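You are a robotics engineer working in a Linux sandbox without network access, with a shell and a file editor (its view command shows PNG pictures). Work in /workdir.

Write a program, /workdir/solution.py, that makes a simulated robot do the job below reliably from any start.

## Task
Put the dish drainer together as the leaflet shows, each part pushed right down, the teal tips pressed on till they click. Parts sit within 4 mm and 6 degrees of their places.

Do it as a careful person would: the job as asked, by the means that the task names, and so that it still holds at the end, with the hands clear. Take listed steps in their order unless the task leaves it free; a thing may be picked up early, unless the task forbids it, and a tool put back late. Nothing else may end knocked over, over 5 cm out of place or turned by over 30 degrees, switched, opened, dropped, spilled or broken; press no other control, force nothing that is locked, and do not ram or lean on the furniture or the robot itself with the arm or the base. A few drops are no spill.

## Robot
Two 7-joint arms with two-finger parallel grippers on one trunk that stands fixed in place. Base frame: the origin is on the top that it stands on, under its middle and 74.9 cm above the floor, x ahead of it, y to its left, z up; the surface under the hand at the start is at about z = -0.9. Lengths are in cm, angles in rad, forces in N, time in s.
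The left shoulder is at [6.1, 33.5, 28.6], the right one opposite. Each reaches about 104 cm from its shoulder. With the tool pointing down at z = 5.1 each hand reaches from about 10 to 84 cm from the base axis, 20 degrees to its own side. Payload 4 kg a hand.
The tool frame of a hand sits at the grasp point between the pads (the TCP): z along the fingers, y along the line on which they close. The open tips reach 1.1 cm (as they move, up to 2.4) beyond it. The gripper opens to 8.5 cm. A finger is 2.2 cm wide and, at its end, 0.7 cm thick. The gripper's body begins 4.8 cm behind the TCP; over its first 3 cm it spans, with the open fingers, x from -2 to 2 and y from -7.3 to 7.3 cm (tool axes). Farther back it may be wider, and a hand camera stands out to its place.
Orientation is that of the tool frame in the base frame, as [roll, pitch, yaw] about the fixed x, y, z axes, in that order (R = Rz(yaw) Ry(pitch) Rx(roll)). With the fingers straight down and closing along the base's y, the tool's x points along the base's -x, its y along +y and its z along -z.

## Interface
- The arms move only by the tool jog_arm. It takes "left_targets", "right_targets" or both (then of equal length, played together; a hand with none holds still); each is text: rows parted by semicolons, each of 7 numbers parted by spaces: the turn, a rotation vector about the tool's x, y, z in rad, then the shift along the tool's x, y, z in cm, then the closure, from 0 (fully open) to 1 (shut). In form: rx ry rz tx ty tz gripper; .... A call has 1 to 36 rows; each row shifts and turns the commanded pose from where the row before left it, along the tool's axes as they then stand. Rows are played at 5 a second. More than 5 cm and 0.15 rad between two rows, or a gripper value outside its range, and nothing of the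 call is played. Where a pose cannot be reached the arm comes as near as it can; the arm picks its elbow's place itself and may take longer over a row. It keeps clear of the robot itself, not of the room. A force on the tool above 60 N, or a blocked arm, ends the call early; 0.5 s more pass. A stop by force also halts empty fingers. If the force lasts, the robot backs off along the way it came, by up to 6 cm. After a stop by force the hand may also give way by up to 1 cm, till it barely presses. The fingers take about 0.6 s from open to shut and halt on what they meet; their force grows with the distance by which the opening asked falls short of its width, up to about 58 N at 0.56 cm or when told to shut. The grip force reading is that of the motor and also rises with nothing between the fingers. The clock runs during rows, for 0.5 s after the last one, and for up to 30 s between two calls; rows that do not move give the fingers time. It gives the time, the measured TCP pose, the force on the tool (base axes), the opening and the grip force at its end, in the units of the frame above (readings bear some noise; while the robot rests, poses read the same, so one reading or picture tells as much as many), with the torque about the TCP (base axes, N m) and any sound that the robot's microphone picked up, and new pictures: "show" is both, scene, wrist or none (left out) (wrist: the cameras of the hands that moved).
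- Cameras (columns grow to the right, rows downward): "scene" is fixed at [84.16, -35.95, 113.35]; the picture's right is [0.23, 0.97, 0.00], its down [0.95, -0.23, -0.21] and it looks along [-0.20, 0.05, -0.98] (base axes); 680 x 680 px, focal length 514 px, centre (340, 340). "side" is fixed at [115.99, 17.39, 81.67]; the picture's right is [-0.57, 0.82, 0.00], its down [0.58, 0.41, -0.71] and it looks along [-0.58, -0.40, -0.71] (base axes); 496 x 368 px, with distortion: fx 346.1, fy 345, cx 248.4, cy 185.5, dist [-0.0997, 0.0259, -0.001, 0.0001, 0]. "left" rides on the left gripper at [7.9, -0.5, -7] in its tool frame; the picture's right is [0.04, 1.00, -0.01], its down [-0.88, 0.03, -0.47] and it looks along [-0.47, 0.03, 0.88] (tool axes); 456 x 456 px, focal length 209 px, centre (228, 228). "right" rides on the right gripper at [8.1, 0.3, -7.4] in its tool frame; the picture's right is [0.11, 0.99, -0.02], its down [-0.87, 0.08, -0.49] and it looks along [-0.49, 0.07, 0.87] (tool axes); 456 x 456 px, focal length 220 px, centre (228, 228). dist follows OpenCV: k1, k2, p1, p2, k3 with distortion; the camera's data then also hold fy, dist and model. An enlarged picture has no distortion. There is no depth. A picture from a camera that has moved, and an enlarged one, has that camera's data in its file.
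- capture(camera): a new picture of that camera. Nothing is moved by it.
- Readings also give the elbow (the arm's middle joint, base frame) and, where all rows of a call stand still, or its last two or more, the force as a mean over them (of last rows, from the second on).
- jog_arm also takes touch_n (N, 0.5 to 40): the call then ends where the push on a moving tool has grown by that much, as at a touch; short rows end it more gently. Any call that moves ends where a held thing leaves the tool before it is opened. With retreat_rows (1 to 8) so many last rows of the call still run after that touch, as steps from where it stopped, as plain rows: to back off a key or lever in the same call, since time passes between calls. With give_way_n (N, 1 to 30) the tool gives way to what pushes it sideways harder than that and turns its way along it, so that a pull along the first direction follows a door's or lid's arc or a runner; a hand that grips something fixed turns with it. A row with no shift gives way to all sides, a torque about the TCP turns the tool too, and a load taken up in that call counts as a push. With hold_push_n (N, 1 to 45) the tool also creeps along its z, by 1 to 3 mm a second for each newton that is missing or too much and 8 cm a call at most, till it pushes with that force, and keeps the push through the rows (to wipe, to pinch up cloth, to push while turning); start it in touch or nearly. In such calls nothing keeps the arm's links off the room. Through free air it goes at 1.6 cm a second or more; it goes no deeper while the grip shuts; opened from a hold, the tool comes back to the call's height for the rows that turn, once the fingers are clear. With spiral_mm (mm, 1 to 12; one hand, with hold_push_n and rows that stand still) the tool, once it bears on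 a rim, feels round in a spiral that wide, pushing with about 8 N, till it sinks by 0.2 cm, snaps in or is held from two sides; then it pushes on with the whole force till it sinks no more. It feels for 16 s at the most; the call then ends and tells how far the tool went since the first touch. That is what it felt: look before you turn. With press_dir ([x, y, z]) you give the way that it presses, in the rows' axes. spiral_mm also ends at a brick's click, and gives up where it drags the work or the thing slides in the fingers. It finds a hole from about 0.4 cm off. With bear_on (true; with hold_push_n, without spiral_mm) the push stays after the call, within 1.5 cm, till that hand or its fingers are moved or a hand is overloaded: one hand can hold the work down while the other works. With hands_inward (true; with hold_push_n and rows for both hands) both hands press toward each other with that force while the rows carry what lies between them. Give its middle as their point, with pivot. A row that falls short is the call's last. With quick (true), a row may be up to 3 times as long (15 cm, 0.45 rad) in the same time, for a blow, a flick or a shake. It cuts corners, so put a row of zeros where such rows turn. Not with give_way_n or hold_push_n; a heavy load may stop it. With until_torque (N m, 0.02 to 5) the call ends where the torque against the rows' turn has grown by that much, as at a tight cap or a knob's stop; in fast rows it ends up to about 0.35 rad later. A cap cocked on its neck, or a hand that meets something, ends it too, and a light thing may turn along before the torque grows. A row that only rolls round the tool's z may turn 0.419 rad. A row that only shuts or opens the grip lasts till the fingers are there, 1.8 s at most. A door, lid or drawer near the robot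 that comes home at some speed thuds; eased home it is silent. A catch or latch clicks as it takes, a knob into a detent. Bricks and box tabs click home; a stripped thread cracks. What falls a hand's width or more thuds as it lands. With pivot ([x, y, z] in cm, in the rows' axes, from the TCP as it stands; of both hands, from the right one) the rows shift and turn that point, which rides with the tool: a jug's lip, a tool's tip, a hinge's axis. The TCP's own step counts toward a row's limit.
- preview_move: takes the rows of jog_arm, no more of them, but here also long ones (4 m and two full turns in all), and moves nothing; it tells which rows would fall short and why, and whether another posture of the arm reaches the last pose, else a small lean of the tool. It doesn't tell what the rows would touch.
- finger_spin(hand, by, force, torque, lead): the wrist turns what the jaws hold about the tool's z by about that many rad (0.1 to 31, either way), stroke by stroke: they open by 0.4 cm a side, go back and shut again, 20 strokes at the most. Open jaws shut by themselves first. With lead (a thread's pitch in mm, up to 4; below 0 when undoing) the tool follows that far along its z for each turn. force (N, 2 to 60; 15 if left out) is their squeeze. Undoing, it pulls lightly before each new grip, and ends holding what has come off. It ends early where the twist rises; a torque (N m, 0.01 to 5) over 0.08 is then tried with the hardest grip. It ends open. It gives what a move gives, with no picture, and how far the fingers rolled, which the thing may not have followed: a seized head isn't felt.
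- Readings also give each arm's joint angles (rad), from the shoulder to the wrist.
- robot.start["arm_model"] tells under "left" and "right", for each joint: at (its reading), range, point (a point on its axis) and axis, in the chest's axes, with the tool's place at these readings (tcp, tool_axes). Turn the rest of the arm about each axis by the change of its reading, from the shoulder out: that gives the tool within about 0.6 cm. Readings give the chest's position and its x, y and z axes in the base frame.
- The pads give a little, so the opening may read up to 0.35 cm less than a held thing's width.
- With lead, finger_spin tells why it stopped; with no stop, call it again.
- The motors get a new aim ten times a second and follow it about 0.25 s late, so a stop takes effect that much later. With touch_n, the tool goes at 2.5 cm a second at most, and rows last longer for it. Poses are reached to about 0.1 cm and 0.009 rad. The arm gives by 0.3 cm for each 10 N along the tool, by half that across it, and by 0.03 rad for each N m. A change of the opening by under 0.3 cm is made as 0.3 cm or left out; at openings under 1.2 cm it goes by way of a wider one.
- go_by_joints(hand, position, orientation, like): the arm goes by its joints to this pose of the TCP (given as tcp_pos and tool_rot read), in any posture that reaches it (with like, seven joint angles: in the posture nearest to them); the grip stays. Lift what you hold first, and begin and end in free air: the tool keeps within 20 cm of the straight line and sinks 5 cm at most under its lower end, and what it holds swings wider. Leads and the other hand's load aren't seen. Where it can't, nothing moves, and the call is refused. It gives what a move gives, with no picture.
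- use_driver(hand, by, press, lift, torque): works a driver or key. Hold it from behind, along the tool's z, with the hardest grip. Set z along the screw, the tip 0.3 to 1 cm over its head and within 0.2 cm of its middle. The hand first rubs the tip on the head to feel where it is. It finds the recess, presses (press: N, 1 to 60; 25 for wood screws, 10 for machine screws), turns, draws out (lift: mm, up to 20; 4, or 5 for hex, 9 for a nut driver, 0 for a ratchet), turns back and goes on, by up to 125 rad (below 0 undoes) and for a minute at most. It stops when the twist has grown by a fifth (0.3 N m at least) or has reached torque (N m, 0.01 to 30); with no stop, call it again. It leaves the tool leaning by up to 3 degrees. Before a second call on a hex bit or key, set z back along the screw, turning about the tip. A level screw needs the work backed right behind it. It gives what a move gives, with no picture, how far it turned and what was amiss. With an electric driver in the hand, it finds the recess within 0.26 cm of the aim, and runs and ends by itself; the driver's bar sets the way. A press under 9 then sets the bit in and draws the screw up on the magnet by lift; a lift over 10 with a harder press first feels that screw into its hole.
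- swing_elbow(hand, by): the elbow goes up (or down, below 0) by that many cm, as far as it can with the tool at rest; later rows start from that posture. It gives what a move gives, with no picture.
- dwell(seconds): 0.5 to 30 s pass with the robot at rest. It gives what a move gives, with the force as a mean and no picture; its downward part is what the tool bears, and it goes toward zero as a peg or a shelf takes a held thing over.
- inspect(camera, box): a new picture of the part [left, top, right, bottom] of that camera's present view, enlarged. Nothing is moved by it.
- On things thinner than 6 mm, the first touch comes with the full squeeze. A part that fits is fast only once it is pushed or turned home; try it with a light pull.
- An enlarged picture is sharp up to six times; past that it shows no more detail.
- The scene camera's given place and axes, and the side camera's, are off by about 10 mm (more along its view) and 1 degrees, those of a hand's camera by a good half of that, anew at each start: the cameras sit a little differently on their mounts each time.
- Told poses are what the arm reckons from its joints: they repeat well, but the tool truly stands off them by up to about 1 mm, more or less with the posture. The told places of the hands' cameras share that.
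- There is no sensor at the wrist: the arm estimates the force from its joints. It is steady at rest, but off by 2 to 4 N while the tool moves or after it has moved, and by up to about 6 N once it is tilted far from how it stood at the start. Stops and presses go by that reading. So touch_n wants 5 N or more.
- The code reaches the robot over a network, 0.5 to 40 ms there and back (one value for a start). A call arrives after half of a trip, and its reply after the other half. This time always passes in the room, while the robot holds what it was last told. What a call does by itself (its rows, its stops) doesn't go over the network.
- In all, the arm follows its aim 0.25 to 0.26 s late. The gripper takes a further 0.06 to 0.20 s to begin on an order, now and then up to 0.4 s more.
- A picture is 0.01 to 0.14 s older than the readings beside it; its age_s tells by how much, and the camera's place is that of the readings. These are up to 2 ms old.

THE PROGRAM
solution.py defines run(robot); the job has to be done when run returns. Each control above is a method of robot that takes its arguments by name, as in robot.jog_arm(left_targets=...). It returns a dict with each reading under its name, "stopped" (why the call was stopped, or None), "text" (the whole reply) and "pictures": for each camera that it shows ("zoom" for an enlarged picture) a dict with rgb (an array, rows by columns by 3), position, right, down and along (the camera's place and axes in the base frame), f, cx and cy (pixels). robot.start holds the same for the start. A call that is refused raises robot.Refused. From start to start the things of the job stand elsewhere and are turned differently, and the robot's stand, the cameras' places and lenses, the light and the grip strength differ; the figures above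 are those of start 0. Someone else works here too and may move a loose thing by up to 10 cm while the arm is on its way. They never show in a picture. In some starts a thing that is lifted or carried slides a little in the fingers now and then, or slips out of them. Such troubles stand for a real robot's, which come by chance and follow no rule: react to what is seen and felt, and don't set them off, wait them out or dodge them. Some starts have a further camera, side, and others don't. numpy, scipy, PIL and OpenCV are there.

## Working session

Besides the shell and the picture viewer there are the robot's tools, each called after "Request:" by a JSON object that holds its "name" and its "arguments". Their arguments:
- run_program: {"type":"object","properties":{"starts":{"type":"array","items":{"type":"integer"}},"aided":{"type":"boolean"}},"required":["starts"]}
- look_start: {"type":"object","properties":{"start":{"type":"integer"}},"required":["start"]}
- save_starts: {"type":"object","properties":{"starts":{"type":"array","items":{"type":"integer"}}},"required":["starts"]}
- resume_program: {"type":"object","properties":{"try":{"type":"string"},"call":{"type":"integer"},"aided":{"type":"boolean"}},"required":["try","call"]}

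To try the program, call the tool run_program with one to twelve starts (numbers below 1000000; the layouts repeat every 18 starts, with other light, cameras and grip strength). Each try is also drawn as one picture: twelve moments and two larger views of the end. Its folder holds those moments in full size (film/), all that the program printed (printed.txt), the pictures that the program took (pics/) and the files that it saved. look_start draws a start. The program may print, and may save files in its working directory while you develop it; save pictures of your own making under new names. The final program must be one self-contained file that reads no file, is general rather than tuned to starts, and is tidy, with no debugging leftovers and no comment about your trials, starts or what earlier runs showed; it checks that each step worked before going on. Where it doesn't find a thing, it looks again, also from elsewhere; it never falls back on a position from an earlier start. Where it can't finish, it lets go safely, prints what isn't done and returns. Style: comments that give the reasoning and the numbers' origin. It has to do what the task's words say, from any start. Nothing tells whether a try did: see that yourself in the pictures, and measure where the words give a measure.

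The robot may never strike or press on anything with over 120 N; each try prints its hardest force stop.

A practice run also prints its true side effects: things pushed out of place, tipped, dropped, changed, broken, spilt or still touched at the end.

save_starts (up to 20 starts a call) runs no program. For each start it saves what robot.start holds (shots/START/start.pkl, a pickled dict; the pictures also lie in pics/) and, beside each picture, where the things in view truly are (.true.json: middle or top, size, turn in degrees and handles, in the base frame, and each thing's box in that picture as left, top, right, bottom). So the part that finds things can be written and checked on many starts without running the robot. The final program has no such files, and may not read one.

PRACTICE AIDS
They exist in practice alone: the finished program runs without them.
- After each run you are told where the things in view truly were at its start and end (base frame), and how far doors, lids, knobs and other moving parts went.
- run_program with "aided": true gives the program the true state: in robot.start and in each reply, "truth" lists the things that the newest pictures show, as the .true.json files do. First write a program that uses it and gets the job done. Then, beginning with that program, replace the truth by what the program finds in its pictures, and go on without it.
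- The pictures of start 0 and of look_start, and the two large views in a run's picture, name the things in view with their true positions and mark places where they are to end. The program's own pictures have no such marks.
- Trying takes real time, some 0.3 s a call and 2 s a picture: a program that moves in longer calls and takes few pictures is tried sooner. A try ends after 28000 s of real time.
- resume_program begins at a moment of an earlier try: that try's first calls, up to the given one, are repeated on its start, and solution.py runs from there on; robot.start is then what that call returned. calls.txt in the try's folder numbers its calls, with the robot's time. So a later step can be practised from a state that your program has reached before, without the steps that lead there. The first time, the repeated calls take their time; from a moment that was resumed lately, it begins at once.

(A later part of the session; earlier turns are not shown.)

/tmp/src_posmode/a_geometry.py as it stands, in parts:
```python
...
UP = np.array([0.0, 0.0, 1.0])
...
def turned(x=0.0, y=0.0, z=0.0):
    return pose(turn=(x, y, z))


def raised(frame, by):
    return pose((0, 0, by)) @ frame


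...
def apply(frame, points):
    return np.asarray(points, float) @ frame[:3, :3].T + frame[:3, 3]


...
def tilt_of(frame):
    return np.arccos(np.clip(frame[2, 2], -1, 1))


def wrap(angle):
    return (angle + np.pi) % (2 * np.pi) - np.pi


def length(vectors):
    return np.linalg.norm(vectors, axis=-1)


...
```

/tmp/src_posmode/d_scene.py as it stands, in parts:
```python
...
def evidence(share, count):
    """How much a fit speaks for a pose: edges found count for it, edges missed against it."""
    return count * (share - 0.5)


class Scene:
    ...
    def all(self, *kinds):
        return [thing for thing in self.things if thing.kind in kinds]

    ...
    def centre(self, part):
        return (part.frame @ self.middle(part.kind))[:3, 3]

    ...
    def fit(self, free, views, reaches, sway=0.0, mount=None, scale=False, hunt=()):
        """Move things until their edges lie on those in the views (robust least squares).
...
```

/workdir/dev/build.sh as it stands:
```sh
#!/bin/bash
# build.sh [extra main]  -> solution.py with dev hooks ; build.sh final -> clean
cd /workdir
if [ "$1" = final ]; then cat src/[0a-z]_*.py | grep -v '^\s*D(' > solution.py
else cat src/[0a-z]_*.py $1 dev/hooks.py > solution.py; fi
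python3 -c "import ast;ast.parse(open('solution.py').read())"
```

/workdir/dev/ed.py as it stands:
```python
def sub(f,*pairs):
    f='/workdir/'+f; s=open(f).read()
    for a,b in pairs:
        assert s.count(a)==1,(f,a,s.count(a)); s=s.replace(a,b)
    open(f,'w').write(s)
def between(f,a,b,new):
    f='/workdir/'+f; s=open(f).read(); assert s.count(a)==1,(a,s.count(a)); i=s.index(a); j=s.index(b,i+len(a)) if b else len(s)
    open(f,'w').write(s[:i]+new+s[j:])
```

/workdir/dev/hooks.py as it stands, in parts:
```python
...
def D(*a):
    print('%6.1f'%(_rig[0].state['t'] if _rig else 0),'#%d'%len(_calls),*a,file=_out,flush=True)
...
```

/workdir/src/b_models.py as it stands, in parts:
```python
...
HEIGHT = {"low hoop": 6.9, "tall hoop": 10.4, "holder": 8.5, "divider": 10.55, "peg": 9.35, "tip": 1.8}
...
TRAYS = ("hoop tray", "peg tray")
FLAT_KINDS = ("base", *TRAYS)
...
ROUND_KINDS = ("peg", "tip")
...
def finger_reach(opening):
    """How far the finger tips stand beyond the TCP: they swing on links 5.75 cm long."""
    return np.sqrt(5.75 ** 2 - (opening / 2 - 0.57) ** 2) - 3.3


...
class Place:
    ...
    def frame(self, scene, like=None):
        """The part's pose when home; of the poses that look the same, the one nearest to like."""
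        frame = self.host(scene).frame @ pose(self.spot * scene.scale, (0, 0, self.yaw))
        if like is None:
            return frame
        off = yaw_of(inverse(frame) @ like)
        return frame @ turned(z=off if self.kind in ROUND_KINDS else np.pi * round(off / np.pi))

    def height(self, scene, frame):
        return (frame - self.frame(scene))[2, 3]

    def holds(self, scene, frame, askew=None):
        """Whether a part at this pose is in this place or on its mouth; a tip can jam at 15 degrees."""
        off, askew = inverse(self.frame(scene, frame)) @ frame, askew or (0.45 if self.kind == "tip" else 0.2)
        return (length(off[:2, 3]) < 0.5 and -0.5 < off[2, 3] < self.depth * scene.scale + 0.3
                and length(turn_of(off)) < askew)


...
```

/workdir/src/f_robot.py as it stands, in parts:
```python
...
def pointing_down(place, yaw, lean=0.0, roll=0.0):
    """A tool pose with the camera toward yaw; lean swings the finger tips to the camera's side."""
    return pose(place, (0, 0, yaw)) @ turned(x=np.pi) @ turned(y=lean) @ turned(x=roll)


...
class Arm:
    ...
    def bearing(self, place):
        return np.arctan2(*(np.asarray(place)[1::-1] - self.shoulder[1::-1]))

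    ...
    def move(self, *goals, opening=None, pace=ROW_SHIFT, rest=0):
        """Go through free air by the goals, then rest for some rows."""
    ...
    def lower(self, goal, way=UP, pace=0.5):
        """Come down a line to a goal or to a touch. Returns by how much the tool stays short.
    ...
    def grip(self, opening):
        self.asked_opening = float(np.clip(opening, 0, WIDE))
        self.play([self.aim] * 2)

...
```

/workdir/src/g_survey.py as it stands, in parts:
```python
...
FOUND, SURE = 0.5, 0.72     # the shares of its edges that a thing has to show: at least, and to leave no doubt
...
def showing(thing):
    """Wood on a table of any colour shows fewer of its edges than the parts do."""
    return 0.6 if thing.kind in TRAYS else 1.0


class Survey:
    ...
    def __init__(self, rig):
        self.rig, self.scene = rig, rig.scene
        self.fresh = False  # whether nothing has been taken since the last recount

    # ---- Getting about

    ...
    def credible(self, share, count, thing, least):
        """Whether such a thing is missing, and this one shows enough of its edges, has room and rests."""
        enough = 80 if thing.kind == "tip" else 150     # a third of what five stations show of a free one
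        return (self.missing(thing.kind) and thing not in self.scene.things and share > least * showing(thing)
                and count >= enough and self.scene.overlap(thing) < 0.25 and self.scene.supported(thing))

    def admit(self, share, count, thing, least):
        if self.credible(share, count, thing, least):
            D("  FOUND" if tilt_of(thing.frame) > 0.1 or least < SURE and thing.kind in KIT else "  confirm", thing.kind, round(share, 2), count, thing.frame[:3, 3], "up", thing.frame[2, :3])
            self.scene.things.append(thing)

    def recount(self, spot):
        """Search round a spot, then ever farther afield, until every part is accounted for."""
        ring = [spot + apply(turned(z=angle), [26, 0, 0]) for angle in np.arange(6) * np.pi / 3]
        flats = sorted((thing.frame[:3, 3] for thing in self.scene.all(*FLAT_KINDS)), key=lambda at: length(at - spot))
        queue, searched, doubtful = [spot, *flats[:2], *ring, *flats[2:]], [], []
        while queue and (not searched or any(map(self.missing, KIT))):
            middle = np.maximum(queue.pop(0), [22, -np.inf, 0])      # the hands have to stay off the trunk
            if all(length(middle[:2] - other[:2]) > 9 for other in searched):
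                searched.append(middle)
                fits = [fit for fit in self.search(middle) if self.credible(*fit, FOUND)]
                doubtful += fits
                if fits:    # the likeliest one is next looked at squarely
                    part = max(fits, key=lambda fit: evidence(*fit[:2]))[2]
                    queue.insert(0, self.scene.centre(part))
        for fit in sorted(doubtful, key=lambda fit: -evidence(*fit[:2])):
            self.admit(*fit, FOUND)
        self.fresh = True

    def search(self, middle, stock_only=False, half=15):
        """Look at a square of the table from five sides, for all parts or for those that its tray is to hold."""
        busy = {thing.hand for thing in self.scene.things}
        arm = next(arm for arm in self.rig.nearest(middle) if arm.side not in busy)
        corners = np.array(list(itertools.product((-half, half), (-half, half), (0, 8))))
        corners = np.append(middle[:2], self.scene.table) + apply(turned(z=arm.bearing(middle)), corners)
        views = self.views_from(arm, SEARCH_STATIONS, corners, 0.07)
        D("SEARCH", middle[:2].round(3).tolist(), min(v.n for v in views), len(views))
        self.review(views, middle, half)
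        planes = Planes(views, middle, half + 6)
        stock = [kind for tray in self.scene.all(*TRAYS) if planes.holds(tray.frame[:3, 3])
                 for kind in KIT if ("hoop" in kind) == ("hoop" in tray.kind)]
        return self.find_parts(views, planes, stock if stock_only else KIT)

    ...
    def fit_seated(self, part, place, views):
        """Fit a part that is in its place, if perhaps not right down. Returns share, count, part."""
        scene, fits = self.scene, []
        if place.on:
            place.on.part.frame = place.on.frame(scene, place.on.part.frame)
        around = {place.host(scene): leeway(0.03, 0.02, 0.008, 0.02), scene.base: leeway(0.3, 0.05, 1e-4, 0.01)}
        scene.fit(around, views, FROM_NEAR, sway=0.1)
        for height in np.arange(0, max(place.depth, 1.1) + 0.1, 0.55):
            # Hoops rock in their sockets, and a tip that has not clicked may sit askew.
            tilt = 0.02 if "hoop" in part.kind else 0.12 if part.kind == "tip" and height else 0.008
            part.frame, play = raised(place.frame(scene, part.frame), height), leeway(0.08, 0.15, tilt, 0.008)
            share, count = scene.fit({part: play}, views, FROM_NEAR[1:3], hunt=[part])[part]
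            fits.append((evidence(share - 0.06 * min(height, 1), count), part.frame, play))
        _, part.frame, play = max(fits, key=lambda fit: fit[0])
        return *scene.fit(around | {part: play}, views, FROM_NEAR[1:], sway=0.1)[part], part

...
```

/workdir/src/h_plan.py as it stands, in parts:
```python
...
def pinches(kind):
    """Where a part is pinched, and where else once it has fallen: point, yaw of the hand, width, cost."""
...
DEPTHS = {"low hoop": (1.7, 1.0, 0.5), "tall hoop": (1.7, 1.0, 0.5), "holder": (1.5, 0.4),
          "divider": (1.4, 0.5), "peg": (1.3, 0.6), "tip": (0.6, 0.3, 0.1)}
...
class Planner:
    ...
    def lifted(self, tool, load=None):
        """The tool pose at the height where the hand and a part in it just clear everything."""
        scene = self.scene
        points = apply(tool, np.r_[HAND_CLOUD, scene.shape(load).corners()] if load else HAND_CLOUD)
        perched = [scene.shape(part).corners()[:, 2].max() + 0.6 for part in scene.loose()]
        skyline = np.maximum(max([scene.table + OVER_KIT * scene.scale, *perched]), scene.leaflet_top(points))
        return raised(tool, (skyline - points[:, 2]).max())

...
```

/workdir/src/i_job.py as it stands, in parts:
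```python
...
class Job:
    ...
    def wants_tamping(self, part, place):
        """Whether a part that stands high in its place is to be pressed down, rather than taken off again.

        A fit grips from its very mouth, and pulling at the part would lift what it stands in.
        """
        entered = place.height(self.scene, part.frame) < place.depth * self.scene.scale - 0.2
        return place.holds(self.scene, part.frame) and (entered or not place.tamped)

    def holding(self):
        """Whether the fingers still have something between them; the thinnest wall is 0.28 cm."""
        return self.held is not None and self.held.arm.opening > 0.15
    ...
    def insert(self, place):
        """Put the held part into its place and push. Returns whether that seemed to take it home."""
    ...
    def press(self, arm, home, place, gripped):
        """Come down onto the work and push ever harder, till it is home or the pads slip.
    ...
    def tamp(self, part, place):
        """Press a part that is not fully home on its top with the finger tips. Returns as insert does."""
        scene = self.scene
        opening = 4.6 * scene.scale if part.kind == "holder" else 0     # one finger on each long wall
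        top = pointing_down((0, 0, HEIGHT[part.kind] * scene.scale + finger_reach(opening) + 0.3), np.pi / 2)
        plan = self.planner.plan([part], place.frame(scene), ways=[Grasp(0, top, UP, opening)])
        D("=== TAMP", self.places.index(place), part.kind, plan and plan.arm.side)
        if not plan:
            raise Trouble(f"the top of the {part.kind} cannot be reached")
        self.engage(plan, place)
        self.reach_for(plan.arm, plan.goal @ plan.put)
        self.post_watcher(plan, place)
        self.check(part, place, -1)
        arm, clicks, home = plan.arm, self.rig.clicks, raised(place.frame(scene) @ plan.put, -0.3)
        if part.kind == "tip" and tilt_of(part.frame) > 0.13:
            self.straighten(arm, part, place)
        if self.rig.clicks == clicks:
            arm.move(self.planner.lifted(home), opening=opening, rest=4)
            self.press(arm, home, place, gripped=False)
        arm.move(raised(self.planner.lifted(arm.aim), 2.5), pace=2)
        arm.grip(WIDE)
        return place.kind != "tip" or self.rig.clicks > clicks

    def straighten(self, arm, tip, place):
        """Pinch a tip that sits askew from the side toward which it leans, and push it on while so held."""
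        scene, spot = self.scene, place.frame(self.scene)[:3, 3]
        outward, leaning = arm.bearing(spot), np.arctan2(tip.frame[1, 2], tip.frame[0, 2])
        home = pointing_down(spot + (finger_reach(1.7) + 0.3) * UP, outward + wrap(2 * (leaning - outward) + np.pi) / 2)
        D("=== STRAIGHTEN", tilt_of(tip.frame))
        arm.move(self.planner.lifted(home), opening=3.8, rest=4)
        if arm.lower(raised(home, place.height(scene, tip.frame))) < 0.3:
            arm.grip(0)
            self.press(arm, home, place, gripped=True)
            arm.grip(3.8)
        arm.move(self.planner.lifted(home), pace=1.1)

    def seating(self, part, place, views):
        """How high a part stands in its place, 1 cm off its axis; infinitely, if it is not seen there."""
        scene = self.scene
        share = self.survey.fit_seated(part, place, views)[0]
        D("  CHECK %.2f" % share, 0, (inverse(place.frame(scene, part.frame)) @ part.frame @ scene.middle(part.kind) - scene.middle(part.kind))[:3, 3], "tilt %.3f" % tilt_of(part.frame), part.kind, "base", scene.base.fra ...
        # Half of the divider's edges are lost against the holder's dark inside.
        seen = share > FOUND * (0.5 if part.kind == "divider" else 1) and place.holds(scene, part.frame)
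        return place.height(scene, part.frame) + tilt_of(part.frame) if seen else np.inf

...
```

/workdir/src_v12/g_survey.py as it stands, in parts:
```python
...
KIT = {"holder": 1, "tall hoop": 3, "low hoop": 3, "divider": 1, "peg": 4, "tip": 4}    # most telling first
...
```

```bash
cd /workdir/dev && cat > /tmp/e.py <<'E'
from ed import *
between('src/g_survey.py','''    def recount(self''','''    def search(self''','''    def recount(self, spot):
        """Search round a spot, then ever farther afield, until every part is accounted for."""
        def by_distance(points):
            return sorted(points, key=lambda point: length(point - spot))

        flats = by_distance(thing.frame[:3, 3] for thing in self.scene.all(*FLAT_KINDS))
        ring = [spot + apply(turned(z=angle), [26, 0, 0]) for angle in np.arange(6) * np.pi / 3]
        table = by_distance(point for point in np.mgrid[24:77:26, -65:66:26, 0:1].reshape(3, -1).T)
        # After two searches of the whole table in vain, a third would show nothing new.
        queue, searched = [spot] + [*flats[:2], *ring, *flats[2:], *table] * (self.fruitless < 2), []
        while queue and (not searched or any(map(self.missing, KIT))):
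            middle = np.clip(queue.pop(0), [22, -75, 0], [80, 75, 0])   # off the trunk, and within reach
            if all(length(middle - other) > 9 for other in searched):
                searched.append(middle)
                fits = [fit for fit in self.search(middle) if self.credible(*fit, FOUND)]
                if fits:    # most doubtful ones are shadows, but the likeliest is next looked at squarely
                    queue.insert(0, self.scene.centre(max(fits, key=lambda fit: evidence(*fit[:2]))[2]))
        self.fresh, self.fruitless = True, self.fruitless + any(map(self.missing, KIT))

''')
sub('src/g_survey.py',
('''        self.fresh = False  # whether nothing has been taken since the last recount
''','''        self.fresh = False  # whether nothing has been taken since the last recount
        self.fruitless = 0  # how many recounts have ended with a part missing
'''),
('''    """Wood on a table of any colour shows fewer of its edges than the parts do."""
    return 0.6 if thing.kind in TRAYS else 1.0''','''    """Wood on a table of any colour shows fewer of its edges than the parts do, and so does a rounded tip."""
    return 0.6 if thing.kind in TRAYS else 0.94 if thing.kind == "tip" else 1.0'''),
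('''        if self.credible(share, count, thing, least):
''','''        """Add a credible thing to the scene; chance edges give an evidence of up to 30."""
        if self.credible(share, count, thing, least) and evidence(share / showing(thing), count) > 35:
'''),
('''            # Hoops rock in their sockets, and a tip that has not clicked may sit askew.
            tilt = 0.02 if "hoop" in part.kind else 0.12 if part.kind == "tip" and height else 0.008
''','''            tilt = 0.02 if "hoop" in part.kind else 0.008   # hoops rock in their sockets
            if height > max(place.depth - 1, 0):            # and at the mouth any part may sit askew
                tilt = 0.12 if part.kind == "tip" else 0.05
'''))
between('src/i_job.py','''    def straighten(self''','''    def seating(self''','''    def straighten(self, arm, part, place):
        """Pinch a part that stands askew from the side toward which it leans, and push it down so held."""
        scene, goal = self.scene, place.frame(self.scene)
        (*_, level), _, width, _ = pinches(part.kind)[0][0]
        leaning = part.frame[:2, 2] if part.kind in ROUND_KINDS else goal[:2, 1]
        outward = arm.bearing(goal[:3, 3])
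        home = pointing_down(goal[:3, 3] + (level * scene.scale + finger_reach(width) - DEPTHS[part.kind][0]) * UP,
                             outward + wrap(2 * (np.arctan2(*leaning[::-1]) - outward) + np.pi) / 2)
        D("=== STRAIGHTEN", tilt_of(part.frame))
        arm.move(self.planner.lifted(home), opening=4, rest=4)
        if arm.lower(raised(home, place.height(scene, part.frame))) < 0.3:
            arm.grip(0)
            self.press(arm, home, place, gripped=True)
            arm.grip(4)
        arm.move(self.planner.lifted(home), pace=1.1)

''')
sub('src/i_job.py',('''        if part.kind == "tip" and tilt_of(part.frame) > 0.13:
            self.straighten(arm, part, place)
        if self.rig.clicks == clicks:
''','''        if part.kind in ("divider", *ROUND_KINDS) and tilt_of(part.frame) * HEIGHT[part.kind] > 0.2:
            self.straighten(arm, part, place)
        if self.rig.clicks == clicks:
'''),
('''        A fit grips from its very mouth, and pulling at the part would lift what it stands in.
        """
        entered = place.height(self.scene, part.frame) < place.depth * self.scene.scale - 0.2
        return place.holds(self.scene, part.frame) and (entered or not place.tamped)
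''','''        A fit grips from its very mouth, and pulling at the part would lift what it stands in.
        Only the holder and the tips are broad enough to be resting loosely on a rim instead.
        """
        on_rim = (part.kind in ("holder", "tip")
                  and place.height(self.scene, part.frame) > place.depth * self.scene.scale - 0.2)
        return place.holds(self.scene, part.frame) and not (on_rim and place.tamped)
'''))
E
python3 -c "exec(open('/tmp/e.py').read())"; cd ..; python3 dev/lint.py; cd dev; cat > /tmp/x.py <<'E'

ATTEMPTS=4
E
python3 t16.py '023*' | cut -c1-120; python3 resume.py 023_start43:397 /tmp/x.py
```

```text
023_start36  0.95 0 [-0.029 -0.056  0.088] tilt 0.022  now 0.95 176 h 0.09 1.6s
023_start37  0.83 0 [-0.011  0.026  0.035] tilt 0.009  now 0.83 168 h 0.04 1.6s
023_start38  0.81 0 [ 0.011 -0.005  0.032] tilt 0.002  now 0.81 113 h 0.03 1.4s
023_start39  0.77 0 [ 0.063 -0.039  0.038] tilt 0.013  now 0.77 166 h 0.04 1.5s
023_start40  0.95 0 [ 0.073 -0.03  -0.007] tilt 0.005  now 0.95 172 h -0.01 1.6s
023_start41  0.88 0 [-0.026 -0.044 -0.029] tilt 0.016  now 0.88 184 h -0.03 1.6s
023_start42  0.76 0 [-0.032 -0.006  0.022] tilt 0.005  now 0.77 179 h 0.02 1.6s
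023_start45  0.90 0 [ 0.025 -0.087  0.011] tilt 0.015  now 0.90 129 h 0.01 1.4s
023_start46  0.89 0 [0.084 0.116 0.016] tilt 0.021 div now 0.90 203 h 0.02 1.5s
```

Request:
{"name": "resume_program", "arguments": {"try": "023_start43", "call": 397}}

```text
start 43: the program ran to its end; ended at 1144 s after 479 calls; force stops 0; side effects: none; picture: runs/032_start43/film.png
truly, at the start (base frame, cm): drainer base middle [40.5, -18.2, 0.9], turned 79.0 degrees; tall black hoop middle [40.9, -60.6, 4.8], turned -33.0 degrees; tall black hoop middle [43.4, -55.1, 4.8], turned -95.0 degrees; tall black hoop middle [41.7, -50.2, 4.8], turned -126.0 degrees; low teal hoop middle [50.6, -60.8, 3.2], turned 75.0 degrees; low teal hoop middle [51.9, -54.9, 3.2], turned 19.0 degrees; low teal hoop middle [51.9, -49.0, 3.2], turned -148.0 degrees; black peg middle [62.4, -1.3, 4.3], turned 36.0 degrees; black peg middle [57.8, -0.2, 4.3], turned -62.0 degrees; black peg middle [54.6, 1.9, 4.3], turned -96.0 degrees; black peg middle [48.6, 2.0, 4.3], turned 177.0 degrees; cutlery holder middle [55.2, 11.5, 3.9], turned 48.0 degrees; black divider middle [64.7, 10.3, 4.9], turned 77.0 degrees; teal tip middle [61.8, 4.1, 0.7], turned -122.0 degrees; teal tip middle [57.3, 2.7, 0.7], turned 143.0 degrees; teal tip middle [53.3, 6.4, 0.7], turned -106.0 degrees
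truly, at the end (base frame, cm): drainer base middle [40.4, -18.2, 0.9], turned 78.0 degrees; tall black hoop middle [35.7, -26.9, 5.7], turned 78.0 degrees; tall black hoop middle [35.2, -29.5, 5.7], turned -101.0 degrees; tall black hoop middle [36.2, -24.3, 5.7], turned -102.0 degrees; low teal hoop middle [37.8, -16.5, 4.0], turned 79.0 degrees; low teal hoop middle [36.8, -21.7, 4.0], turned 78.0 degrees; low teal hoop middle [37.3, -19.1, 4.0], turned -101.0 degrees; black peg middle [45.3, -25.4, 5.2], turned 25.0 degrees; black peg middle [44.2, -30.5, 5.2], turned -72.0 degrees; black peg middle [46.3, -20.3, 5.2], turned -123.0 degrees; black peg middle [47.3, -15.3, 5.2], turned 151.0 degrees; cutlery holder middle [39.5, -8.3, 4.7], turned 78.0 degrees; black divider middle [39.5, -8.3, 6.1], turned 79.0 degrees; teal tip middle [46.3, -20.3, 9.6], turned -44.0 degrees; teal tip middle [45.3, -25.4, 9.6], turned 26.0 degrees; teal tip middle [44.2, -30.5, 9.6], turned 169.0 degrees
Trying anew, as no divider was found that can be taken.
The dish drainer is put together.
```

```bash
cd /workdir; for R in $(ls runs | tail -1); do echo $R; K=. python3 dev/strokes.py $R | cut -c1-300; grep "TROUBLE\|STRAIGHTEN\|DROPPED\|REMOVAL\|FOUND" runs/$R/dev.txt | cut -c1-160 | head -20; done
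```

```text
032_start43
43 7 Tr 0:9 7:9 14:8 21:8 e0:14 0:3 7:1 14:0 21:-1 28:-2 35:-3 42:-4 44:-4 e0:5 <3 9 1 C0.71>
43 8 r.00 0:4 7:4 14:3 21:3 e0:4 <-6 1 0>
43 9 r.00 0:3 7:3 14:3 21:3 e0:3 <-20 3 0>
43 10 l.00 0:2 7:2 14:1 21:2 e0:5 <1 6 0>
43 11 l.00 0:9 7:9 14:9 21:9 e0:9 <-7 1 0>
43 12 r.00 1:87 2:79 5:74 8:71 10:70 12:69 15:68 18:51 20:48 22:43 25:40 27:39 *30:-4 e0:1 <-8 1 0>
43 13 r.00 1:86 2:78 5:74 8:71 10:71 12:54 15:46 17:41 20:39 *22:2 e0:6 <-7 1 1>
43 14 l.00 1:98 2:98 5:76 8:71 10:66 12:63 15:62 17:60 20:44 22:42 25:41 27:35 30:33 31:31 e0:55 <33 1 3>
43 14 Tr 1:86 2:36 5:36 8:35 10:33 12:33 15:32 17:32 20:32 22:30 25:29 27:27 30:26 *32:-15 e0:-5 <-11 7 0>
43 15 l.00 1:85 2:95 5:84 8:80 10:77 12:76 15:73 18:72 20:69 22:52 25:48 27:44 30:40 31:39 e0:50 <34 4 0>
43 15 Tr 1:75 2:40 5:40 8:39 10:38 12:38 15:37 17:36 20:34 22:29 25:27 *27:-10 e0:-4 <-9 6 0>
   0.0 #0 TROUBLE no divider was found that can be taken
 533.7 #32 === STRAIGHTEN 0.02418765870311298
```

```bash
cd /workdir; bash dev/build.sh; rm -rf /tmp/src_033; cp -r src /tmp/src_033; wc -l solution.py
```

```text
2500 solution.py
```

Request:
{"name": "run_program", "arguments": {"starts": [48,50,51,52,53,54,55,56,57,58]}}

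```text
start 48: the program ran to its end; ended at 2107 s after 1193 calls; force stops 0; side effects: none; picture: runs/033_start48/film.png
truly, at the start (base frame, cm): drainer base middle [51.2, -11.8, 0.9], turned 82.0 degrees; tall black hoop middle [46.3, -44.3, 5.0], turned 116.0 degrees; tall black hoop middle [57.1, -42.3, 5.0], turned -115.0 degrees; tall black hoop middle [48.5, -39.9, 5.0], turned 105.0 degrees; low teal hoop middle [58.8, -47.2, 3.2], turned -134.0 degrees; low teal hoop middle [50.7, -33.0, 3.2], turned 80.0 degrees; low teal hoop middle [57.7, -37.1, 3.2], turned -87.0 degrees; black peg middle [65.6, 11.6, 4.4], turned 153.0 degrees; black peg middle [62.5, 13.6, 4.4], turned 105.0 degrees; black peg middle [59.1, 14.0, 4.4], turned 117.0 degrees; black peg middle [52.1, 18.2, 4.4], turned 107.0 degrees; cutlery holder middle [62.1, 26.8, 4.0], turned -86.0 degrees; black divider middle [70.9, 23.6, 5.0], turned 69.0 degrees; teal tip middle [70.0, 16.9, 0.7], turned -151.0 degrees; teal tip middle [62.4, 17.2, 0.7], turned 48.0 degrees; teal tip middle [58.2, 21.4, 0.7], turned 116.0 degrees
truly, at the end (base frame, cm): drainer base middle [51.0, -11.7, 0.9], turned 82.0 degrees; tall black hoop middle [46.7, -21.1, 5.9], turned 83.0 degrees; tall black hoop middle [47.1, -18.4, 5.9], turned -98.0 degrees; tall black hoop middle [46.4, -23.8, 5.9], turned 83.0 degrees; low teal hoop middle [47.9, -12.9, 4.1], turned -98.0 degrees; low teal hoop middle [48.2, -10.2, 4.1], turned 82.0 degrees; low teal hoop middle [47.5, -15.6, 4.1], turned -97.0 degrees; black peg middle [58.0, -8.2, 5.3], turned 129.0 degrees; black peg middle [57.3, -13.6, 5.3], turned 82.0 degrees; black peg middle [56.6, -19.0, 5.3], turned 80.0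 degrees; black peg middle [55.8, -24.3, 5.3], turned 69.0 degrees; cutlery holder middle [49.4, -1.5, 4.9], turned -98.0 degrees; black divider middle [49.4, -1.5, 6.3], turned -98.0 degrees; teal tip middle [56.6, -19.1, 9.9], turned -128.0 degrees; teal tip middle [57.6, -23.5, 1.5], turned 131.0 degrees; teal tip middle [52.6, -19.6, 1.6], turned 25.0 degrees
Trying anew, as the tip does not stand in its place.
Trying anew, as the tip does not stand in its place.
Trying anew, as no tip was found that can be taken.
Trying anew, as no tip was found that can be taken.
Trying anew, as no tip was found that can be taken.
Trying anew, as no tip was found that can be taken.
Trying anew, as no tip was found that can be taken.
Trying anew, as no tip was found that can be taken.
Trying anew, as no tip was found that can be taken.
Trying anew, as no tip was found that can be taken.
Trying anew, as no tip was found that can be taken.
Trying anew, as no tip was found that can be taken.
Trying anew, as no tip was found that can be taken.
Trying anew, as no tip was found that can be taken.
Giving up, as a tip could not be fitted.
Not fitted: 2 x tip

start 50: the program ran to its end; ended at 936 s after 761 calls; force stops 0; side effects: none; picture: runs/033_start50/film.png
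truly, at the start (base frame, cm): drainer base middle [55.1, 6.4, 1.0], turned 92.0 degrees; tall black hoop middle [57.3, -27.6, 5.0], turned -137.0 degrees; tall black hoop middle [69.6, -20.5, 5.0], turned 135.0 degrees; tall black hoop middle [61.6, -16.3, 5.0], turned -91.0 degrees; low teal hoop middle [68.7, -30.7, 3.3], turned 57.0 degrees; low teal hoop middle [60.0, -23.1, 3.3], turned -160.0 degrees; low teal hoop middle [67.8, -25.3, 3.3], turned 96.0 degrees; black peg middle [64.1, 36.6, 4.4], turned 18.0 degrees; black peg middle [61.8, 33.7, 4.4], turned -151.0 degrees; black peg middle [55.5, 29.2, 4.4], turned 130.0 degrees; black peg middle [52.0, 30.0, 4.4], turned 51.0 degrees; cutlery holder middle [50.1, 39.5, 4.0], turned -26.0 degrees; black divider middle [56.7, 46.1, 5.0], turned 126.0 degrees; teal tip middle [59.9, 42.1, 0.8], turned -9.0 degrees; teal tip middle [59.0, 36.5, 0.8], turned 62.0 degrees; teal tip middle [55.0, 34.7, 0.8], turned 63.0 degrees
truly, at the end (base frame, cm): drainer base middle [55.1, 6.2, 1.0], turned 92.0 degrees; tall black hoop middle [52.6, -3.4, 5.9], turned -88.0 degrees; tall black hoop middle [52.6, -6.1, 5.8], turned 92.0 degrees; tall black hoop middle [52.5, -0.8, 5.8], turned -89.0 degrees; low teal hoop middle [52.2, 7.3, 4.1], turned 92.0 degrees; low teal hoop middle [52.3, 4.6, 4.1], turned -88.0 degrees; low teal hoop middle [52.4, 1.9, 4.2], turned 92.0 degrees; black peg middle [61.5, 5.4, 5.3], turned -25.0 degrees; black peg middle [61.3, 10.7, 5.3], turned -180.0 degrees; black peg middle [61.6, 0.2, 5.3], turned 100.0 degrees; black peg middle [61.8, -5.1, 5.3], turned 22.0 degrees; cutlery holder middle [52.0, 15.7, 4.9], turned -88.0 degrees; black divider middle [52.0, 15.7, 6.2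], turned 92.0 degrees; teal tip middle [61.5, 5.4, 9.8], turned 53.0 degrees; teal tip middle [61.3, 10.7, 9.8], turned 139.0 degrees; teal tip middle [61.6, 0.2, 9.8], turned 123.0 degrees
The dish drainer is put together.

start 51: the program ran to its end; ended at 1150 s after 841 calls; force stops 0; side effects: none; picture: runs/033_start51/film.png
truly, at the start (base frame, cm): drainer base middle [46.0, -5.8, 1.3], turned 80.0 degrees; tall black hoop middle [45.9, -43.5, 5.7], turned 42.0 degrees; tall black hoop middle [57.7, -39.3, 5.7], turned -33.0 degrees; tall black hoop middle [56.6, -30.2, 5.7], turned 95.0 degrees; low teal hoop middle [56.9, -35.3, 3.8], turned 123.0 degrees; low teal hoop middle [46.0, -36.9, 3.8], turned 24.0 degrees; low teal hoop middle [45.1, -30.5, 3.8], turned 98.0 degrees; black peg middle [60.2, 16.0, 5.1], turned 29.0 degrees; black peg middle [56.3, 17.3, 5.1], turned -148.0 degrees; black peg middle [50.2, 15.3, 5.1], turned -174.0 degrees; black peg middle [47.6, 17.6, 5.1], turned -152.0 degrees; cutlery holder middle [49.4, 28.3, 4.6], turned 111.0 degrees; black divider middle [61.1, 28.4, 5.7], turned 104.0 degrees; teal tip middle [63.1, 18.1, 1.1], turned -179.0 degrees; teal tip middle [56.4, 20.5, 1.1], turned 108.0 degrees; teal tip middle [52.8, 22.3, 1.1], turned -37.0 degrees
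truly, at the end (base frame, cm): drainer base middle [46.1, -6.1, 1.3], turned 78.0 degrees; tall black hoop middle [41.0, -15.7, 6.6], turned 79.0 degrees; tall black hoop middle [40.4, -18.6, 6.6], turned -102.0 degrees; tall black hoop middle [41.5, -12.9, 6.6], turned 79.0 degrees; low teal hoop middle [42.1, -10.0, 4.8], turned 79.0 degrees; low teal hoop middle [43.3, -4.3, 4.8], turned 78.0 degrees; low teal hoop middle [42.7, -7.1, 4.8], turned 78.0 degrees; black peg middle [51.5, -14.2, 6.0], turned 3.0 degrees; black peg middle [50.4, -19.7, 6.0], turned 170.0 degrees; black peg middle [53.7, -2.9, 6.0], turned 158.0 degrees; black peg middle [52.6, -8.5, 6.0], turned -179.0 degrees; cutlery holder middle [45.1, 4.6, 5.5], turned 79.0 degrees; black divider middle [45.2, 4.6, 7.1], turned 79.0 degrees; teal tip middle [52.6, -8.5, 11.0], turned -57.0 degrees; teal tip middle [51.5, -14.2, 10.9], turned 171.0 degrees; teal tip middle [53.7, -2.9, 10.9], turned -175.0 degrees
Trying anew, as the left arm stopped in row 12 (left hand): the held thing left the tool; the commanded pose is now the measured one.
The dish drainer is put together.

start 52: the program ran to its end; ended at 1269 s after 921 calls; force stops 0; side effects: none; picture: runs/033_start52/film.png
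truly, at the start (base frame, cm): drainer base middle [44.9, 13.6, 1.1], turned 114.0 degrees; tall black hoop middle [62.6, -19.5, 5.0], turned 180.0 degrees; tall black hoop middle [72.0, -13.6, 5.0], turned -5.0 degrees; tall black hoop middle [64.5, -5.2, 5.0], turned -54.0 degrees; low teal hoop middle [68.7, -8.5, 3.4], turned -178.0 degrees; low teal hoop middle [59.8, -15.8, 3.4], turned -32.0 degrees; low teal hoop middle [55.9, -11.7, 3.4], turned 108.0 degrees; black peg middle [44.0, 42.4, 4.5], turned -155.0 degrees; black peg middle [40.5, 38.4, 4.5], turned 10.0 degrees; black peg middle [37.5, 34.7, 4.5], turned -127.0 degrees; black peg middle [33.0, 32.2, 4.5], turned 51.0 degrees; cutlery holder middle [28.3, 45.1, 4.1], turned -62.0 degrees; black divider middle [37.2, 51.9, 5.1], turned 130.0 degrees; teal tip middle [44.7, 46.0, 0.9], turned -118.0 degrees; teal tip middle [40.1, 42.4, 0.9], turned -32.0 degrees; teal tip middle [34.4, 42.1, 0.9], turned 151.0 degrees
truly, at the end (base frame, cm): drainer base middle [44.8, 13.7, 1.1], turned 114.0 degrees; tall black hoop middle [45.0, 6.4, 5.9], turned 114.0 degrees; tall black hoop middle [46.1, 4.0, 5.9], turned -66.0 degrees; tall black hoop middle [47.2, 1.6, 5.9], turned -66.0 degrees; low teal hoop middle [42.9, 11.2, 4.2], turned 114.0 degrees; low teal hoop middle [44.0, 8.8, 4.2], turned -66.0 degrees; low teal hoop middle [41.8, 13.6, 4.2], turned 114.0 degrees; black peg middle [48.8, 20.1, 5.3], turned 176.0 degrees; black peg middle [50.9, 15.4, 5.3], turned -26.0 degrees; black peg middle [55.1, 6.0, 5.3], turned -170.0 degrees; black peg middle [53.1, 10.6, 5.3], turned 29.0 degrees; cutlery holder middle [38.4, 21.2, 4.9], turned -66.0 degrees; black divider middle [38.3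, 21.2, 6.3], turned 114.0 degrees; teal tip middle [53.1, 10.6, 9.8], turned -139.0 degrees; teal tip middle [55.1, 6.0, 9.8], turned 51.0 degrees; teal tip middle [50.9, 15.4, 9.8], turned -154.0 degrees
Trying anew, as the right arm stopped in row 7 (right hand): the held thing left the tool; the commanded pose is now the measured one.
The dish drainer is put together.

start 53: the program ran to its end; ended at 3044 s after 2050 calls; force stops 0; side effects: dr divider on the floor; picture: runs/033_start53/film.png
truly, at the start (base frame, cm): drainer base middle [53.6, -4.6, 1.2], turned 94.0 degrees; tall black hoop middle [69.0, -39.5, 5.4], turned -54.0 degrees; tall black hoop middle [55.9, -37.9, 5.4], turned 141.0 degrees; tall black hoop middle [54.7, -32.2, 5.4], turned 151.0 degrees; low teal hoop middle [58.9, -42.4, 3.6], turned -81.0 degrees; low teal hoop middle [65.0, -34.4, 3.6], turned -43.0 degrees; low teal hoop middle [65.5, -29.2, 3.6], turned -79.0 degrees; black peg middle [70.2, 22.0, 4.9], turned 157.0 degrees; black peg middle [67.5, 23.7, 4.9], turned 29.0 degrees; black peg middle [62.8, 19.9, 4.9], turned 42.0 degrees; black peg middle [55.2, 18.0, 4.9], turned -11.0 degrees; cutlery holder middle [57.0, 32.7, 4.4], turned -75.0 degrees; black divider middle [67.8, 34.2, 5.5], turned 105.0 degrees; teal tip middle [70.4, 29.6, 1.0], turned 10.0 degrees; teal tip middle [63.6, 25.8, 1.0], turned 115.0 degrees; teal tip middle [59.2, 26.7, 1.0], turned 97.0 degrees
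truly, at the end (base frame, cm): drainer base middle [53.7, -4.6, 1.2], turned 94.0 degrees; tall black hoop middle [51.4, -17.9, 6.4], turned -86.0 degrees; tall black hoop middle [51.2, -15.1, 6.4], turned 94.0 degrees; tall black hoop middle [51.1, -12.2, 6.4], turned 94.0 degrees; low teal hoop middle [50.9, -9.4, 4.6], turned -86.0 degrees; low teal hoop middle [50.5, -3.6, 4.6], turned -86.0 degrees; low teal hoop middle [50.7, -6.5, 4.6], turned -86.0 degrees; black peg middle [70.2, 22.0, 4.9], turned 157.0 degrees; black peg middle [67.5, 23.7, 4.9], turned 29.0 degrees; black peg middle [62.8, 19.9, 4.9], turned 42.0 degrees; black peg middle [55.2, 18.0, 4.9], turned -11.0 degrees; cutlery holder middle [49.9, 5.4, 5.3], turned -87.0 degrees; black divider middle [116.8, 40.3, -73.8], turned 142.0 degrees; teal tip middle [70.4, 29.6, 1.0], turned 10.0 degrees; teal tip middle [63.6, 25.8, 1.0], turned 115.0 degrees; teal tip middle [59.2, 26.7, 1.0], turned 97.0 degrees
Trying anew, as the divider is no longer where it was.
Trying anew, as no divider was found that can be taken.
Trying anew, as no divider was found that can be taken.
Trying anew, as no divider was found that can be taken.
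Trying anew, as no divider was found that can be taken.
Trying anew, as no divider was found that can be taken.
Trying anew, as no divider was found that can be taken.
Trying anew, as no divider was found that can be taken.
Trying anew, as no divider was found that can be taken.
Trying anew, as no divider was found that can be taken.
Trying anew, as no divider was found that can be taken.
Trying anew, as no divider was found that can be taken.
Giving up, as a divider could not be fitted.
Not fitted: 1 x divider, 4 x peg, 4 x tip

start 54: the program ran to its end; ended at 1242 s after 938 calls; force stops 0; side effects: none; picture: runs/033_start54/film.png
truly, at the start (base frame, cm): drainer base middle [53.0, -26.4, 0.7], turned 82.0 degrees; tall black hoop middle [43.4, -63.4, 5.0], turned -64.0 degrees; tall black hoop middle [56.0, -59.5, 5.0], turned 16.0 degrees; tall black hoop middle [46.3, -51.5, 5.0], turned -157.0 degrees; low teal hoop middle [50.5, -66.2, 3.2], turned -94.0 degrees; low teal hoop middle [44.0, -56.4, 3.2], turned -106.0 degrees; low teal hoop middle [55.7, -52.1, 3.2], turned -103.0 degrees; black peg middle [72.2, -4.5, 4.5], turned 10.0 degrees; black peg middle [67.6, -1.9, 4.5], turned 67.0 degrees; black peg middle [62.6, -1.7, 4.5], turned -170.0 degrees; black peg middle [54.8, -4.5, 4.5], turned 169.0 degrees; cutlery holder middle [62.6, 7.9, 4.0], turned -83.0 degrees; black divider middle [73.5, 8.4, 5.1], turned 83.0 degrees; teal tip middle [71.3, -0.9, 0.5], turned 178.0 degrees; teal tip middle [66.7, 1.7, 0.5], turned 162.0 degrees; teal tip middle [63.0, 2.8, 0.5], turned 111.0 degrees
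truly, at the end (base frame, cm): drainer base middle [52.9, -26.4, 0.7], turned 82.0 degrees; tall black hoop middle [48.0, -39.2, 6.0], turned -97.0 degrees; tall black hoop middle [48.4, -36.3, 6.0], turned 83.0 degrees; tall black hoop middle [48.8, -33.4, 6.0], turned -97.0 degrees; low teal hoop middle [50.0, -24.8, 4.2], turned -98.0 degrees; low teal hoop middle [49.6, -27.7, 4.2], turned -98.0 degrees; low teal hoop middle [49.2, -30.5, 4.2], turned -98.0 degrees; black peg middle [60.3, -22.7, 5.4], turned -12.0 degrees; black peg middle [59.5, -28.4, 5.4], turned 46.0 degrees; black peg middle [58.8, -33.9, 5.4], turned 153.0 degrees; black peg middle [58.0, -39.7, 5.4], turned 128.0 degrees; cutlery holder middle [51.3, -15.7, 4.9], turned -98.0 degrees; black divider middle [51.3, -15.7, 6.4], turned -98.0 degrees; teal tip middle [58.9, -33.8, 10.3], turned 65.0 degrees; teal tip middle [59.5, -28.4, 10.3], turned 79.0 degrees; teal tip middle [60.3, -22.7, 10.4], turned -158.0 degrees
Trying anew, as the divider is no longer where it was.
Trying anew, as the right arm stopped in row 13 (right hand): the held thing left the tool; the commanded pose is now the measured one.
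Trying anew, as the right arm stopped in row 4 (right hand): the held thing left the tool; the commanded pose is now the measured one.
The dish drainer is put together.

start 55: the program ran to its end; ended at 1002 s after 787 calls; force stops 0; side effects: none; picture: runs/033_start55/film.png
truly, at the start (base frame, cm): drainer base middle [49.9, -9.2, 0.7], turned 84.0 degrees; tall black hoop middle [54.6, -39.3, 4.9], turned -125.0 degrees; tall black hoop middle [65.3, -39.1, 4.9], turned 68.0 degrees; tall black hoop middle [56.3, -34.5, 4.9], turned 74.0 degrees; low teal hoop middle [68.8, -44.8, 3.1], turned -123.0 degrees; low teal hoop middle [57.5, -46.2, 3.1], turned -112.0 degrees; low teal hoop middle [65.9, -33.7, 3.1], turned -96.0 degrees; black peg middle [62.2, 26.1, 4.3], turned 38.0 degrees; black peg middle [59.1, 24.2, 4.3], turned 67.0 degrees; black peg middle [55.7, 21.4, 4.3], turned 22.0 degrees; black peg middle [51.6, 18.9, 4.3], turned -37.0 degrees; cutlery holder middle [48.4, 30.1, 3.9], turned -58.0 degrees; black divider middle [56.9, 34.9, 4.9], turned 124.0 degrees; teal tip middle [60.3, 30.9, 0.5], turned -141.0 degrees; teal tip middle [56.2, 27.2, 0.5], turned -85.0 degrees; teal tip middle [53.7, 25.2, 0.5], turned 19.0 degrees
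truly, at the end (base frame, cm): drainer base middle [49.9, -9.2, 0.7], turned 84.0 degrees; tall black hoop middle [45.6, -21.6, 5.8], turned -95.0 degrees; tall black hoop middle [45.9, -18.8, 5.8], turned 85.0 degrees; tall black hoop middle [46.2, -16.0, 5.8], turned 84.0 degrees; low teal hoop middle [47.0, -7.7, 4.1], turned -96.0 degrees; low teal hoop middle [46.8, -10.4, 4.1], turned -96.0 degrees; low teal hoop middle [46.5, -13.3, 4.1], turned -96.0 degrees; black peg middle [56.3, -10.8, 5.2], turned 4.0 degrees; black peg middle [56.9, -5.3, 5.2], turned 47.0 degrees; black peg middle [55.3, -21.8, 5.2], turned -13.0 degrees; black peg middle [55.8, -16.3, 5.2], turned -71.0 degrees; cutlery holder middle [47.8, 1.1, 4.8], turned -96.0 degrees; black divider middle [47.8, 1.1, 6.2], turned 84.0 degrees; teal tip middle [56.9, -5.3, 9.9], turned -76.0 degrees; teal tip middle [55.8, -16.3, 9.9], turned -15.0 degrees; teal tip middle [56.3, -10.8, 9.9], turned 88.0 degrees
Trying anew, as the tip is no longer where it was.
The dish drainer is put together.

start 56: the program ran to its end; ended at 1072 s after 834 calls; force stops 0; side effects: none; picture: runs/033_start56/film.png
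truly, at the start (base frame, cm): drainer base middle [42.2, 2.1, 0.8], turned 84.0 degrees; tall black hoop middle [58.5, -34.1, 4.7], turned 156.0 degrees; tall black hoop middle [44.1, -32.7, 4.7], turned 48.0 degrees; tall black hoop middle [45.3, -26.9, 4.7], turned -106.0 degrees; low teal hoop middle [52.1, -24.5, 3.1], turned -75.0 degrees; low teal hoop middle [47.0, -38.0, 3.1], turned 59.0 degrees; low teal hoop middle [53.9, -31.3, 3.1], turned 116.0 degrees; black peg middle [56.8, 29.2, 4.2], turned 178.0 degrees; black peg middle [50.5, 29.9, 4.2], turned 10.0 degrees; black peg middle [46.2, 30.1, 4.2], turned -125.0 degrees; black peg middle [43.2, 30.9, 4.2], turned -161.0 degrees; cutlery holder middle [48.3, 41.1, 3.8], turned 93.0 degrees; black divider middle [59.7, 38.3, 4.7], turned 73.0 degrees; teal tip middle [58.4, 32.7, 0.6], turned 27.0 degrees; teal tip middle [52.5, 33.9, 0.6], turned -62.0 degrees; teal tip middle [48.3, 34.7, 0.6], turned 58.0 degrees
truly, at the end (base frame, cm): drainer base middle [42.0, 1.9, 0.8], turned 84.0 degrees; tall black hoop middle [37.9, -9.7, 5.5], turned 84.0 degrees; tall black hoop middle [38.2, -7.1, 5.5], turned 84.0 degrees; tall black hoop middle [38.5, -4.5, 5.6], turned -96.0 degrees; low teal hoop middle [39.4, 3.4, 4.0], turned -96.0 degrees; low teal hoop middle [38.8, -1.8, 3.9], turned 84.0 degrees; low teal hoop middle [39.1, 0.8, 3.9], turned 84.0 degrees; black peg middle [48.7, 5.4, 5.0], turned 53.0 degrees; black peg middle [47.5, -4.9, 5.0], turned -27.0 degrees; black peg middle [48.1, 0.3, 5.0], turned -164.0 degrees; black peg middle [46.9, -9.9, 5.0], turned 147.0 degrees; cutlery holder middle [40.3, 11.5, 4.6], turned 84.0 degrees; black divider middle [40.3, 11.5, 6.0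], turned -97.0 degrees; teal tip middle [48.1, 0.3, 9.4], turned 49.0 degrees; teal tip middle [47.5, -4.9, 9.4], turned -9.0 degrees; teal tip middle [46.9, -9.9, 9.4], turned 117.0 degrees
Trying anew, as the left arm stopped in row 12 (left hand): the held thing left the tool; the commanded pose is now the measured one.
The dish drainer is put together.

start 57: the program ran to its end; ended at 966 s after 763 calls; force stops 0; side effects: none; picture: runs/033_start57/film.png
truly, at the start (base frame, cm): drainer base middle [56.9, 0.9, 1.4], turned 101.0 degrees; tall black hoop middle [65.4, -32.3, 5.4], turned -102.0 degrees; tall black hoop middle [73.8, -27.8, 5.4], turned 165.0 degrees; tall black hoop middle [59.7, -21.8, 5.4], turned 111.0 degrees; low teal hoop middle [71.6, -24.1, 3.7], turned 164.0 degrees; low teal hoop middle [64.0, -26.0, 3.7], turned -48.0 degrees; low teal hoop middle [68.3, -20.0, 3.7], turned -59.0 degrees; black peg middle [67.6, 29.2, 4.9], turned -153.0 degrees; black peg middle [60.0, 31.2, 4.9], turned -98.0 degrees; black peg middle [54.8, 27.3, 4.9], turned 107.0 degrees; black peg middle [50.4, 27.9, 4.9], turned 154.0 degrees; cutlery holder middle [53.7, 39.6, 4.4], turned 137.0 degrees; black divider middle [63.0, 42.2, 5.5], turned 103.0 degrees; teal tip middle [62.7, 33.8, 1.2], turned 30.0 degrees; teal tip middle [59.9, 35.0, 1.2], turned -79.0 degrees; teal tip middle [54.9, 33.1, 1.2], turned 75.0 degrees
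truly, at the end (base frame, cm): drainer base middle [57.0, 1.1, 1.4], turned 101.0 degrees; tall black hoop middle [56.1, -8.9, 6.4], turned -78.0 degrees; tall black hoop middle [56.5, -11.6, 6.3], turned 102.0 degrees; tall black hoop middle [55.5, -6.3, 6.3], turned 102.0 degrees; low teal hoop middle [54.9, -3.7, 4.7], turned 101.0 degrees; low teal hoop middle [54.4, -1.0, 4.6], turned -78.0 degrees; low teal hoop middle [53.9, 1.6, 4.6], turned -78.0 degrees; black peg middle [64.4, -3.8, 5.7], turned 173.0 degrees; black peg middle [65.5, -9.1, 5.7], turned -132.0 degrees; black peg middle [62.4, 6.5, 5.7], turned 88.0 degrees; black peg middle [63.4, 1.4, 5.7], turned 120.0 degrees; cutlery holder middle [52.2, 10.0, 5.3], turned 101.0 degrees; black divider middle [52.2, 10.0, 6.7], turned 100.0 degrees; teal tip middle [63.3, 1.4, 10.3], turned 83.0 degrees; teal tip middle [65.5, -9.1, 10.3], turned -52.0 degrees; teal tip middle [64.4, -3.8, 10.3], turned 116.0 degrees
The dish drainer is put together.

start 58: the program ran to its end; ended at 1019 s after 770 calls; force stops 0; side effects: none; picture: runs/033_start58/film.png
truly, at the start (base frame, cm): drainer base middle [60.7, -4.0, 1.1], turned 100.0 degrees; tall black hoop middle [69.9, -44.1, 5.5], turned -58.0 degrees; tall black hoop middle [75.5, -35.0, 5.5], turned -74.0 degrees; tall black hoop middle [63.1, -33.1, 5.5], turned 139.0 degrees; low teal hoop middle [78.8, -39.3, 3.6], turned 137.0 degrees; low teal hoop middle [65.3, -38.1, 3.6], turned -11.0 degrees; low teal hoop middle [71.9, -26.5, 3.6], turned 159.0 degrees; black peg middle [69.5, 20.2, 4.9], turned -50.0 degrees; black peg middle [65.1, 21.0, 4.9], turned -43.0 degrees; black peg middle [58.9, 19.0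, 4.9], turned 123.0 degrees; black peg middle [54.2, 16.8, 4.9], turned -31.0 degrees; cutlery holder middle [54.1, 29.1, 4.4], turned 16.0 degrees; black divider middle [67.6, 33.3, 5.5], turned 105.0 degrees; teal tip middle [70.3, 24.9, 0.9], turned -41.0 degrees; teal tip middle [63.5, 25.0, 0.9], turned -139.0 degrees; teal tip middle [58.0, 21.8, 0.9], turned -155.0 degrees
truly, at the end (base frame, cm): drainer base middle [60.6, -4.0, 1.1], turned 100.0 degrees; tall black hoop middle [59.4, -14.7, 6.4], turned -80.0 degrees; tall black hoop middle [59.9, -17.6, 6.4], turned -80.0 degrees; tall black hoop middle [58.9, -11.9, 6.4], turned 101.0 degrees; low teal hoop middle [58.4, -9.0, 4.6], turned 100.0 degrees; low teal hoop middle [57.8, -6.2, 4.6], turned -80.0 degrees; low teal hoop middle [57.3, -3.3, 4.6], turned 100.0 degrees; black peg middle [66.5, 1.8, 5.8], turned -72.0 degrees; black peg middle [67.5, -3.8, 5.8], turned -63.0 degrees; black peg middle [68.5, -9.4, 5.8], turned 104.0 degrees; black peg middle [69.6, -15.0, 5.8], turned -65.0 degrees; cutlery holder middle [55.7, 5.7, 5.3], turned 100.0 degrees; black divider middle [55.7, 5.7, 7.0], turned 100.0 degrees; teal tip middle [66.5, 1.8, 10.7], turned 42.0 degrees; teal tip middle [67.5, -3.8, 10.7], turned -114.0 degrees; teal tip middle [68.5, -9.4, 10.8], turned 112.0 degrees
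The dish drainer is put together.
```

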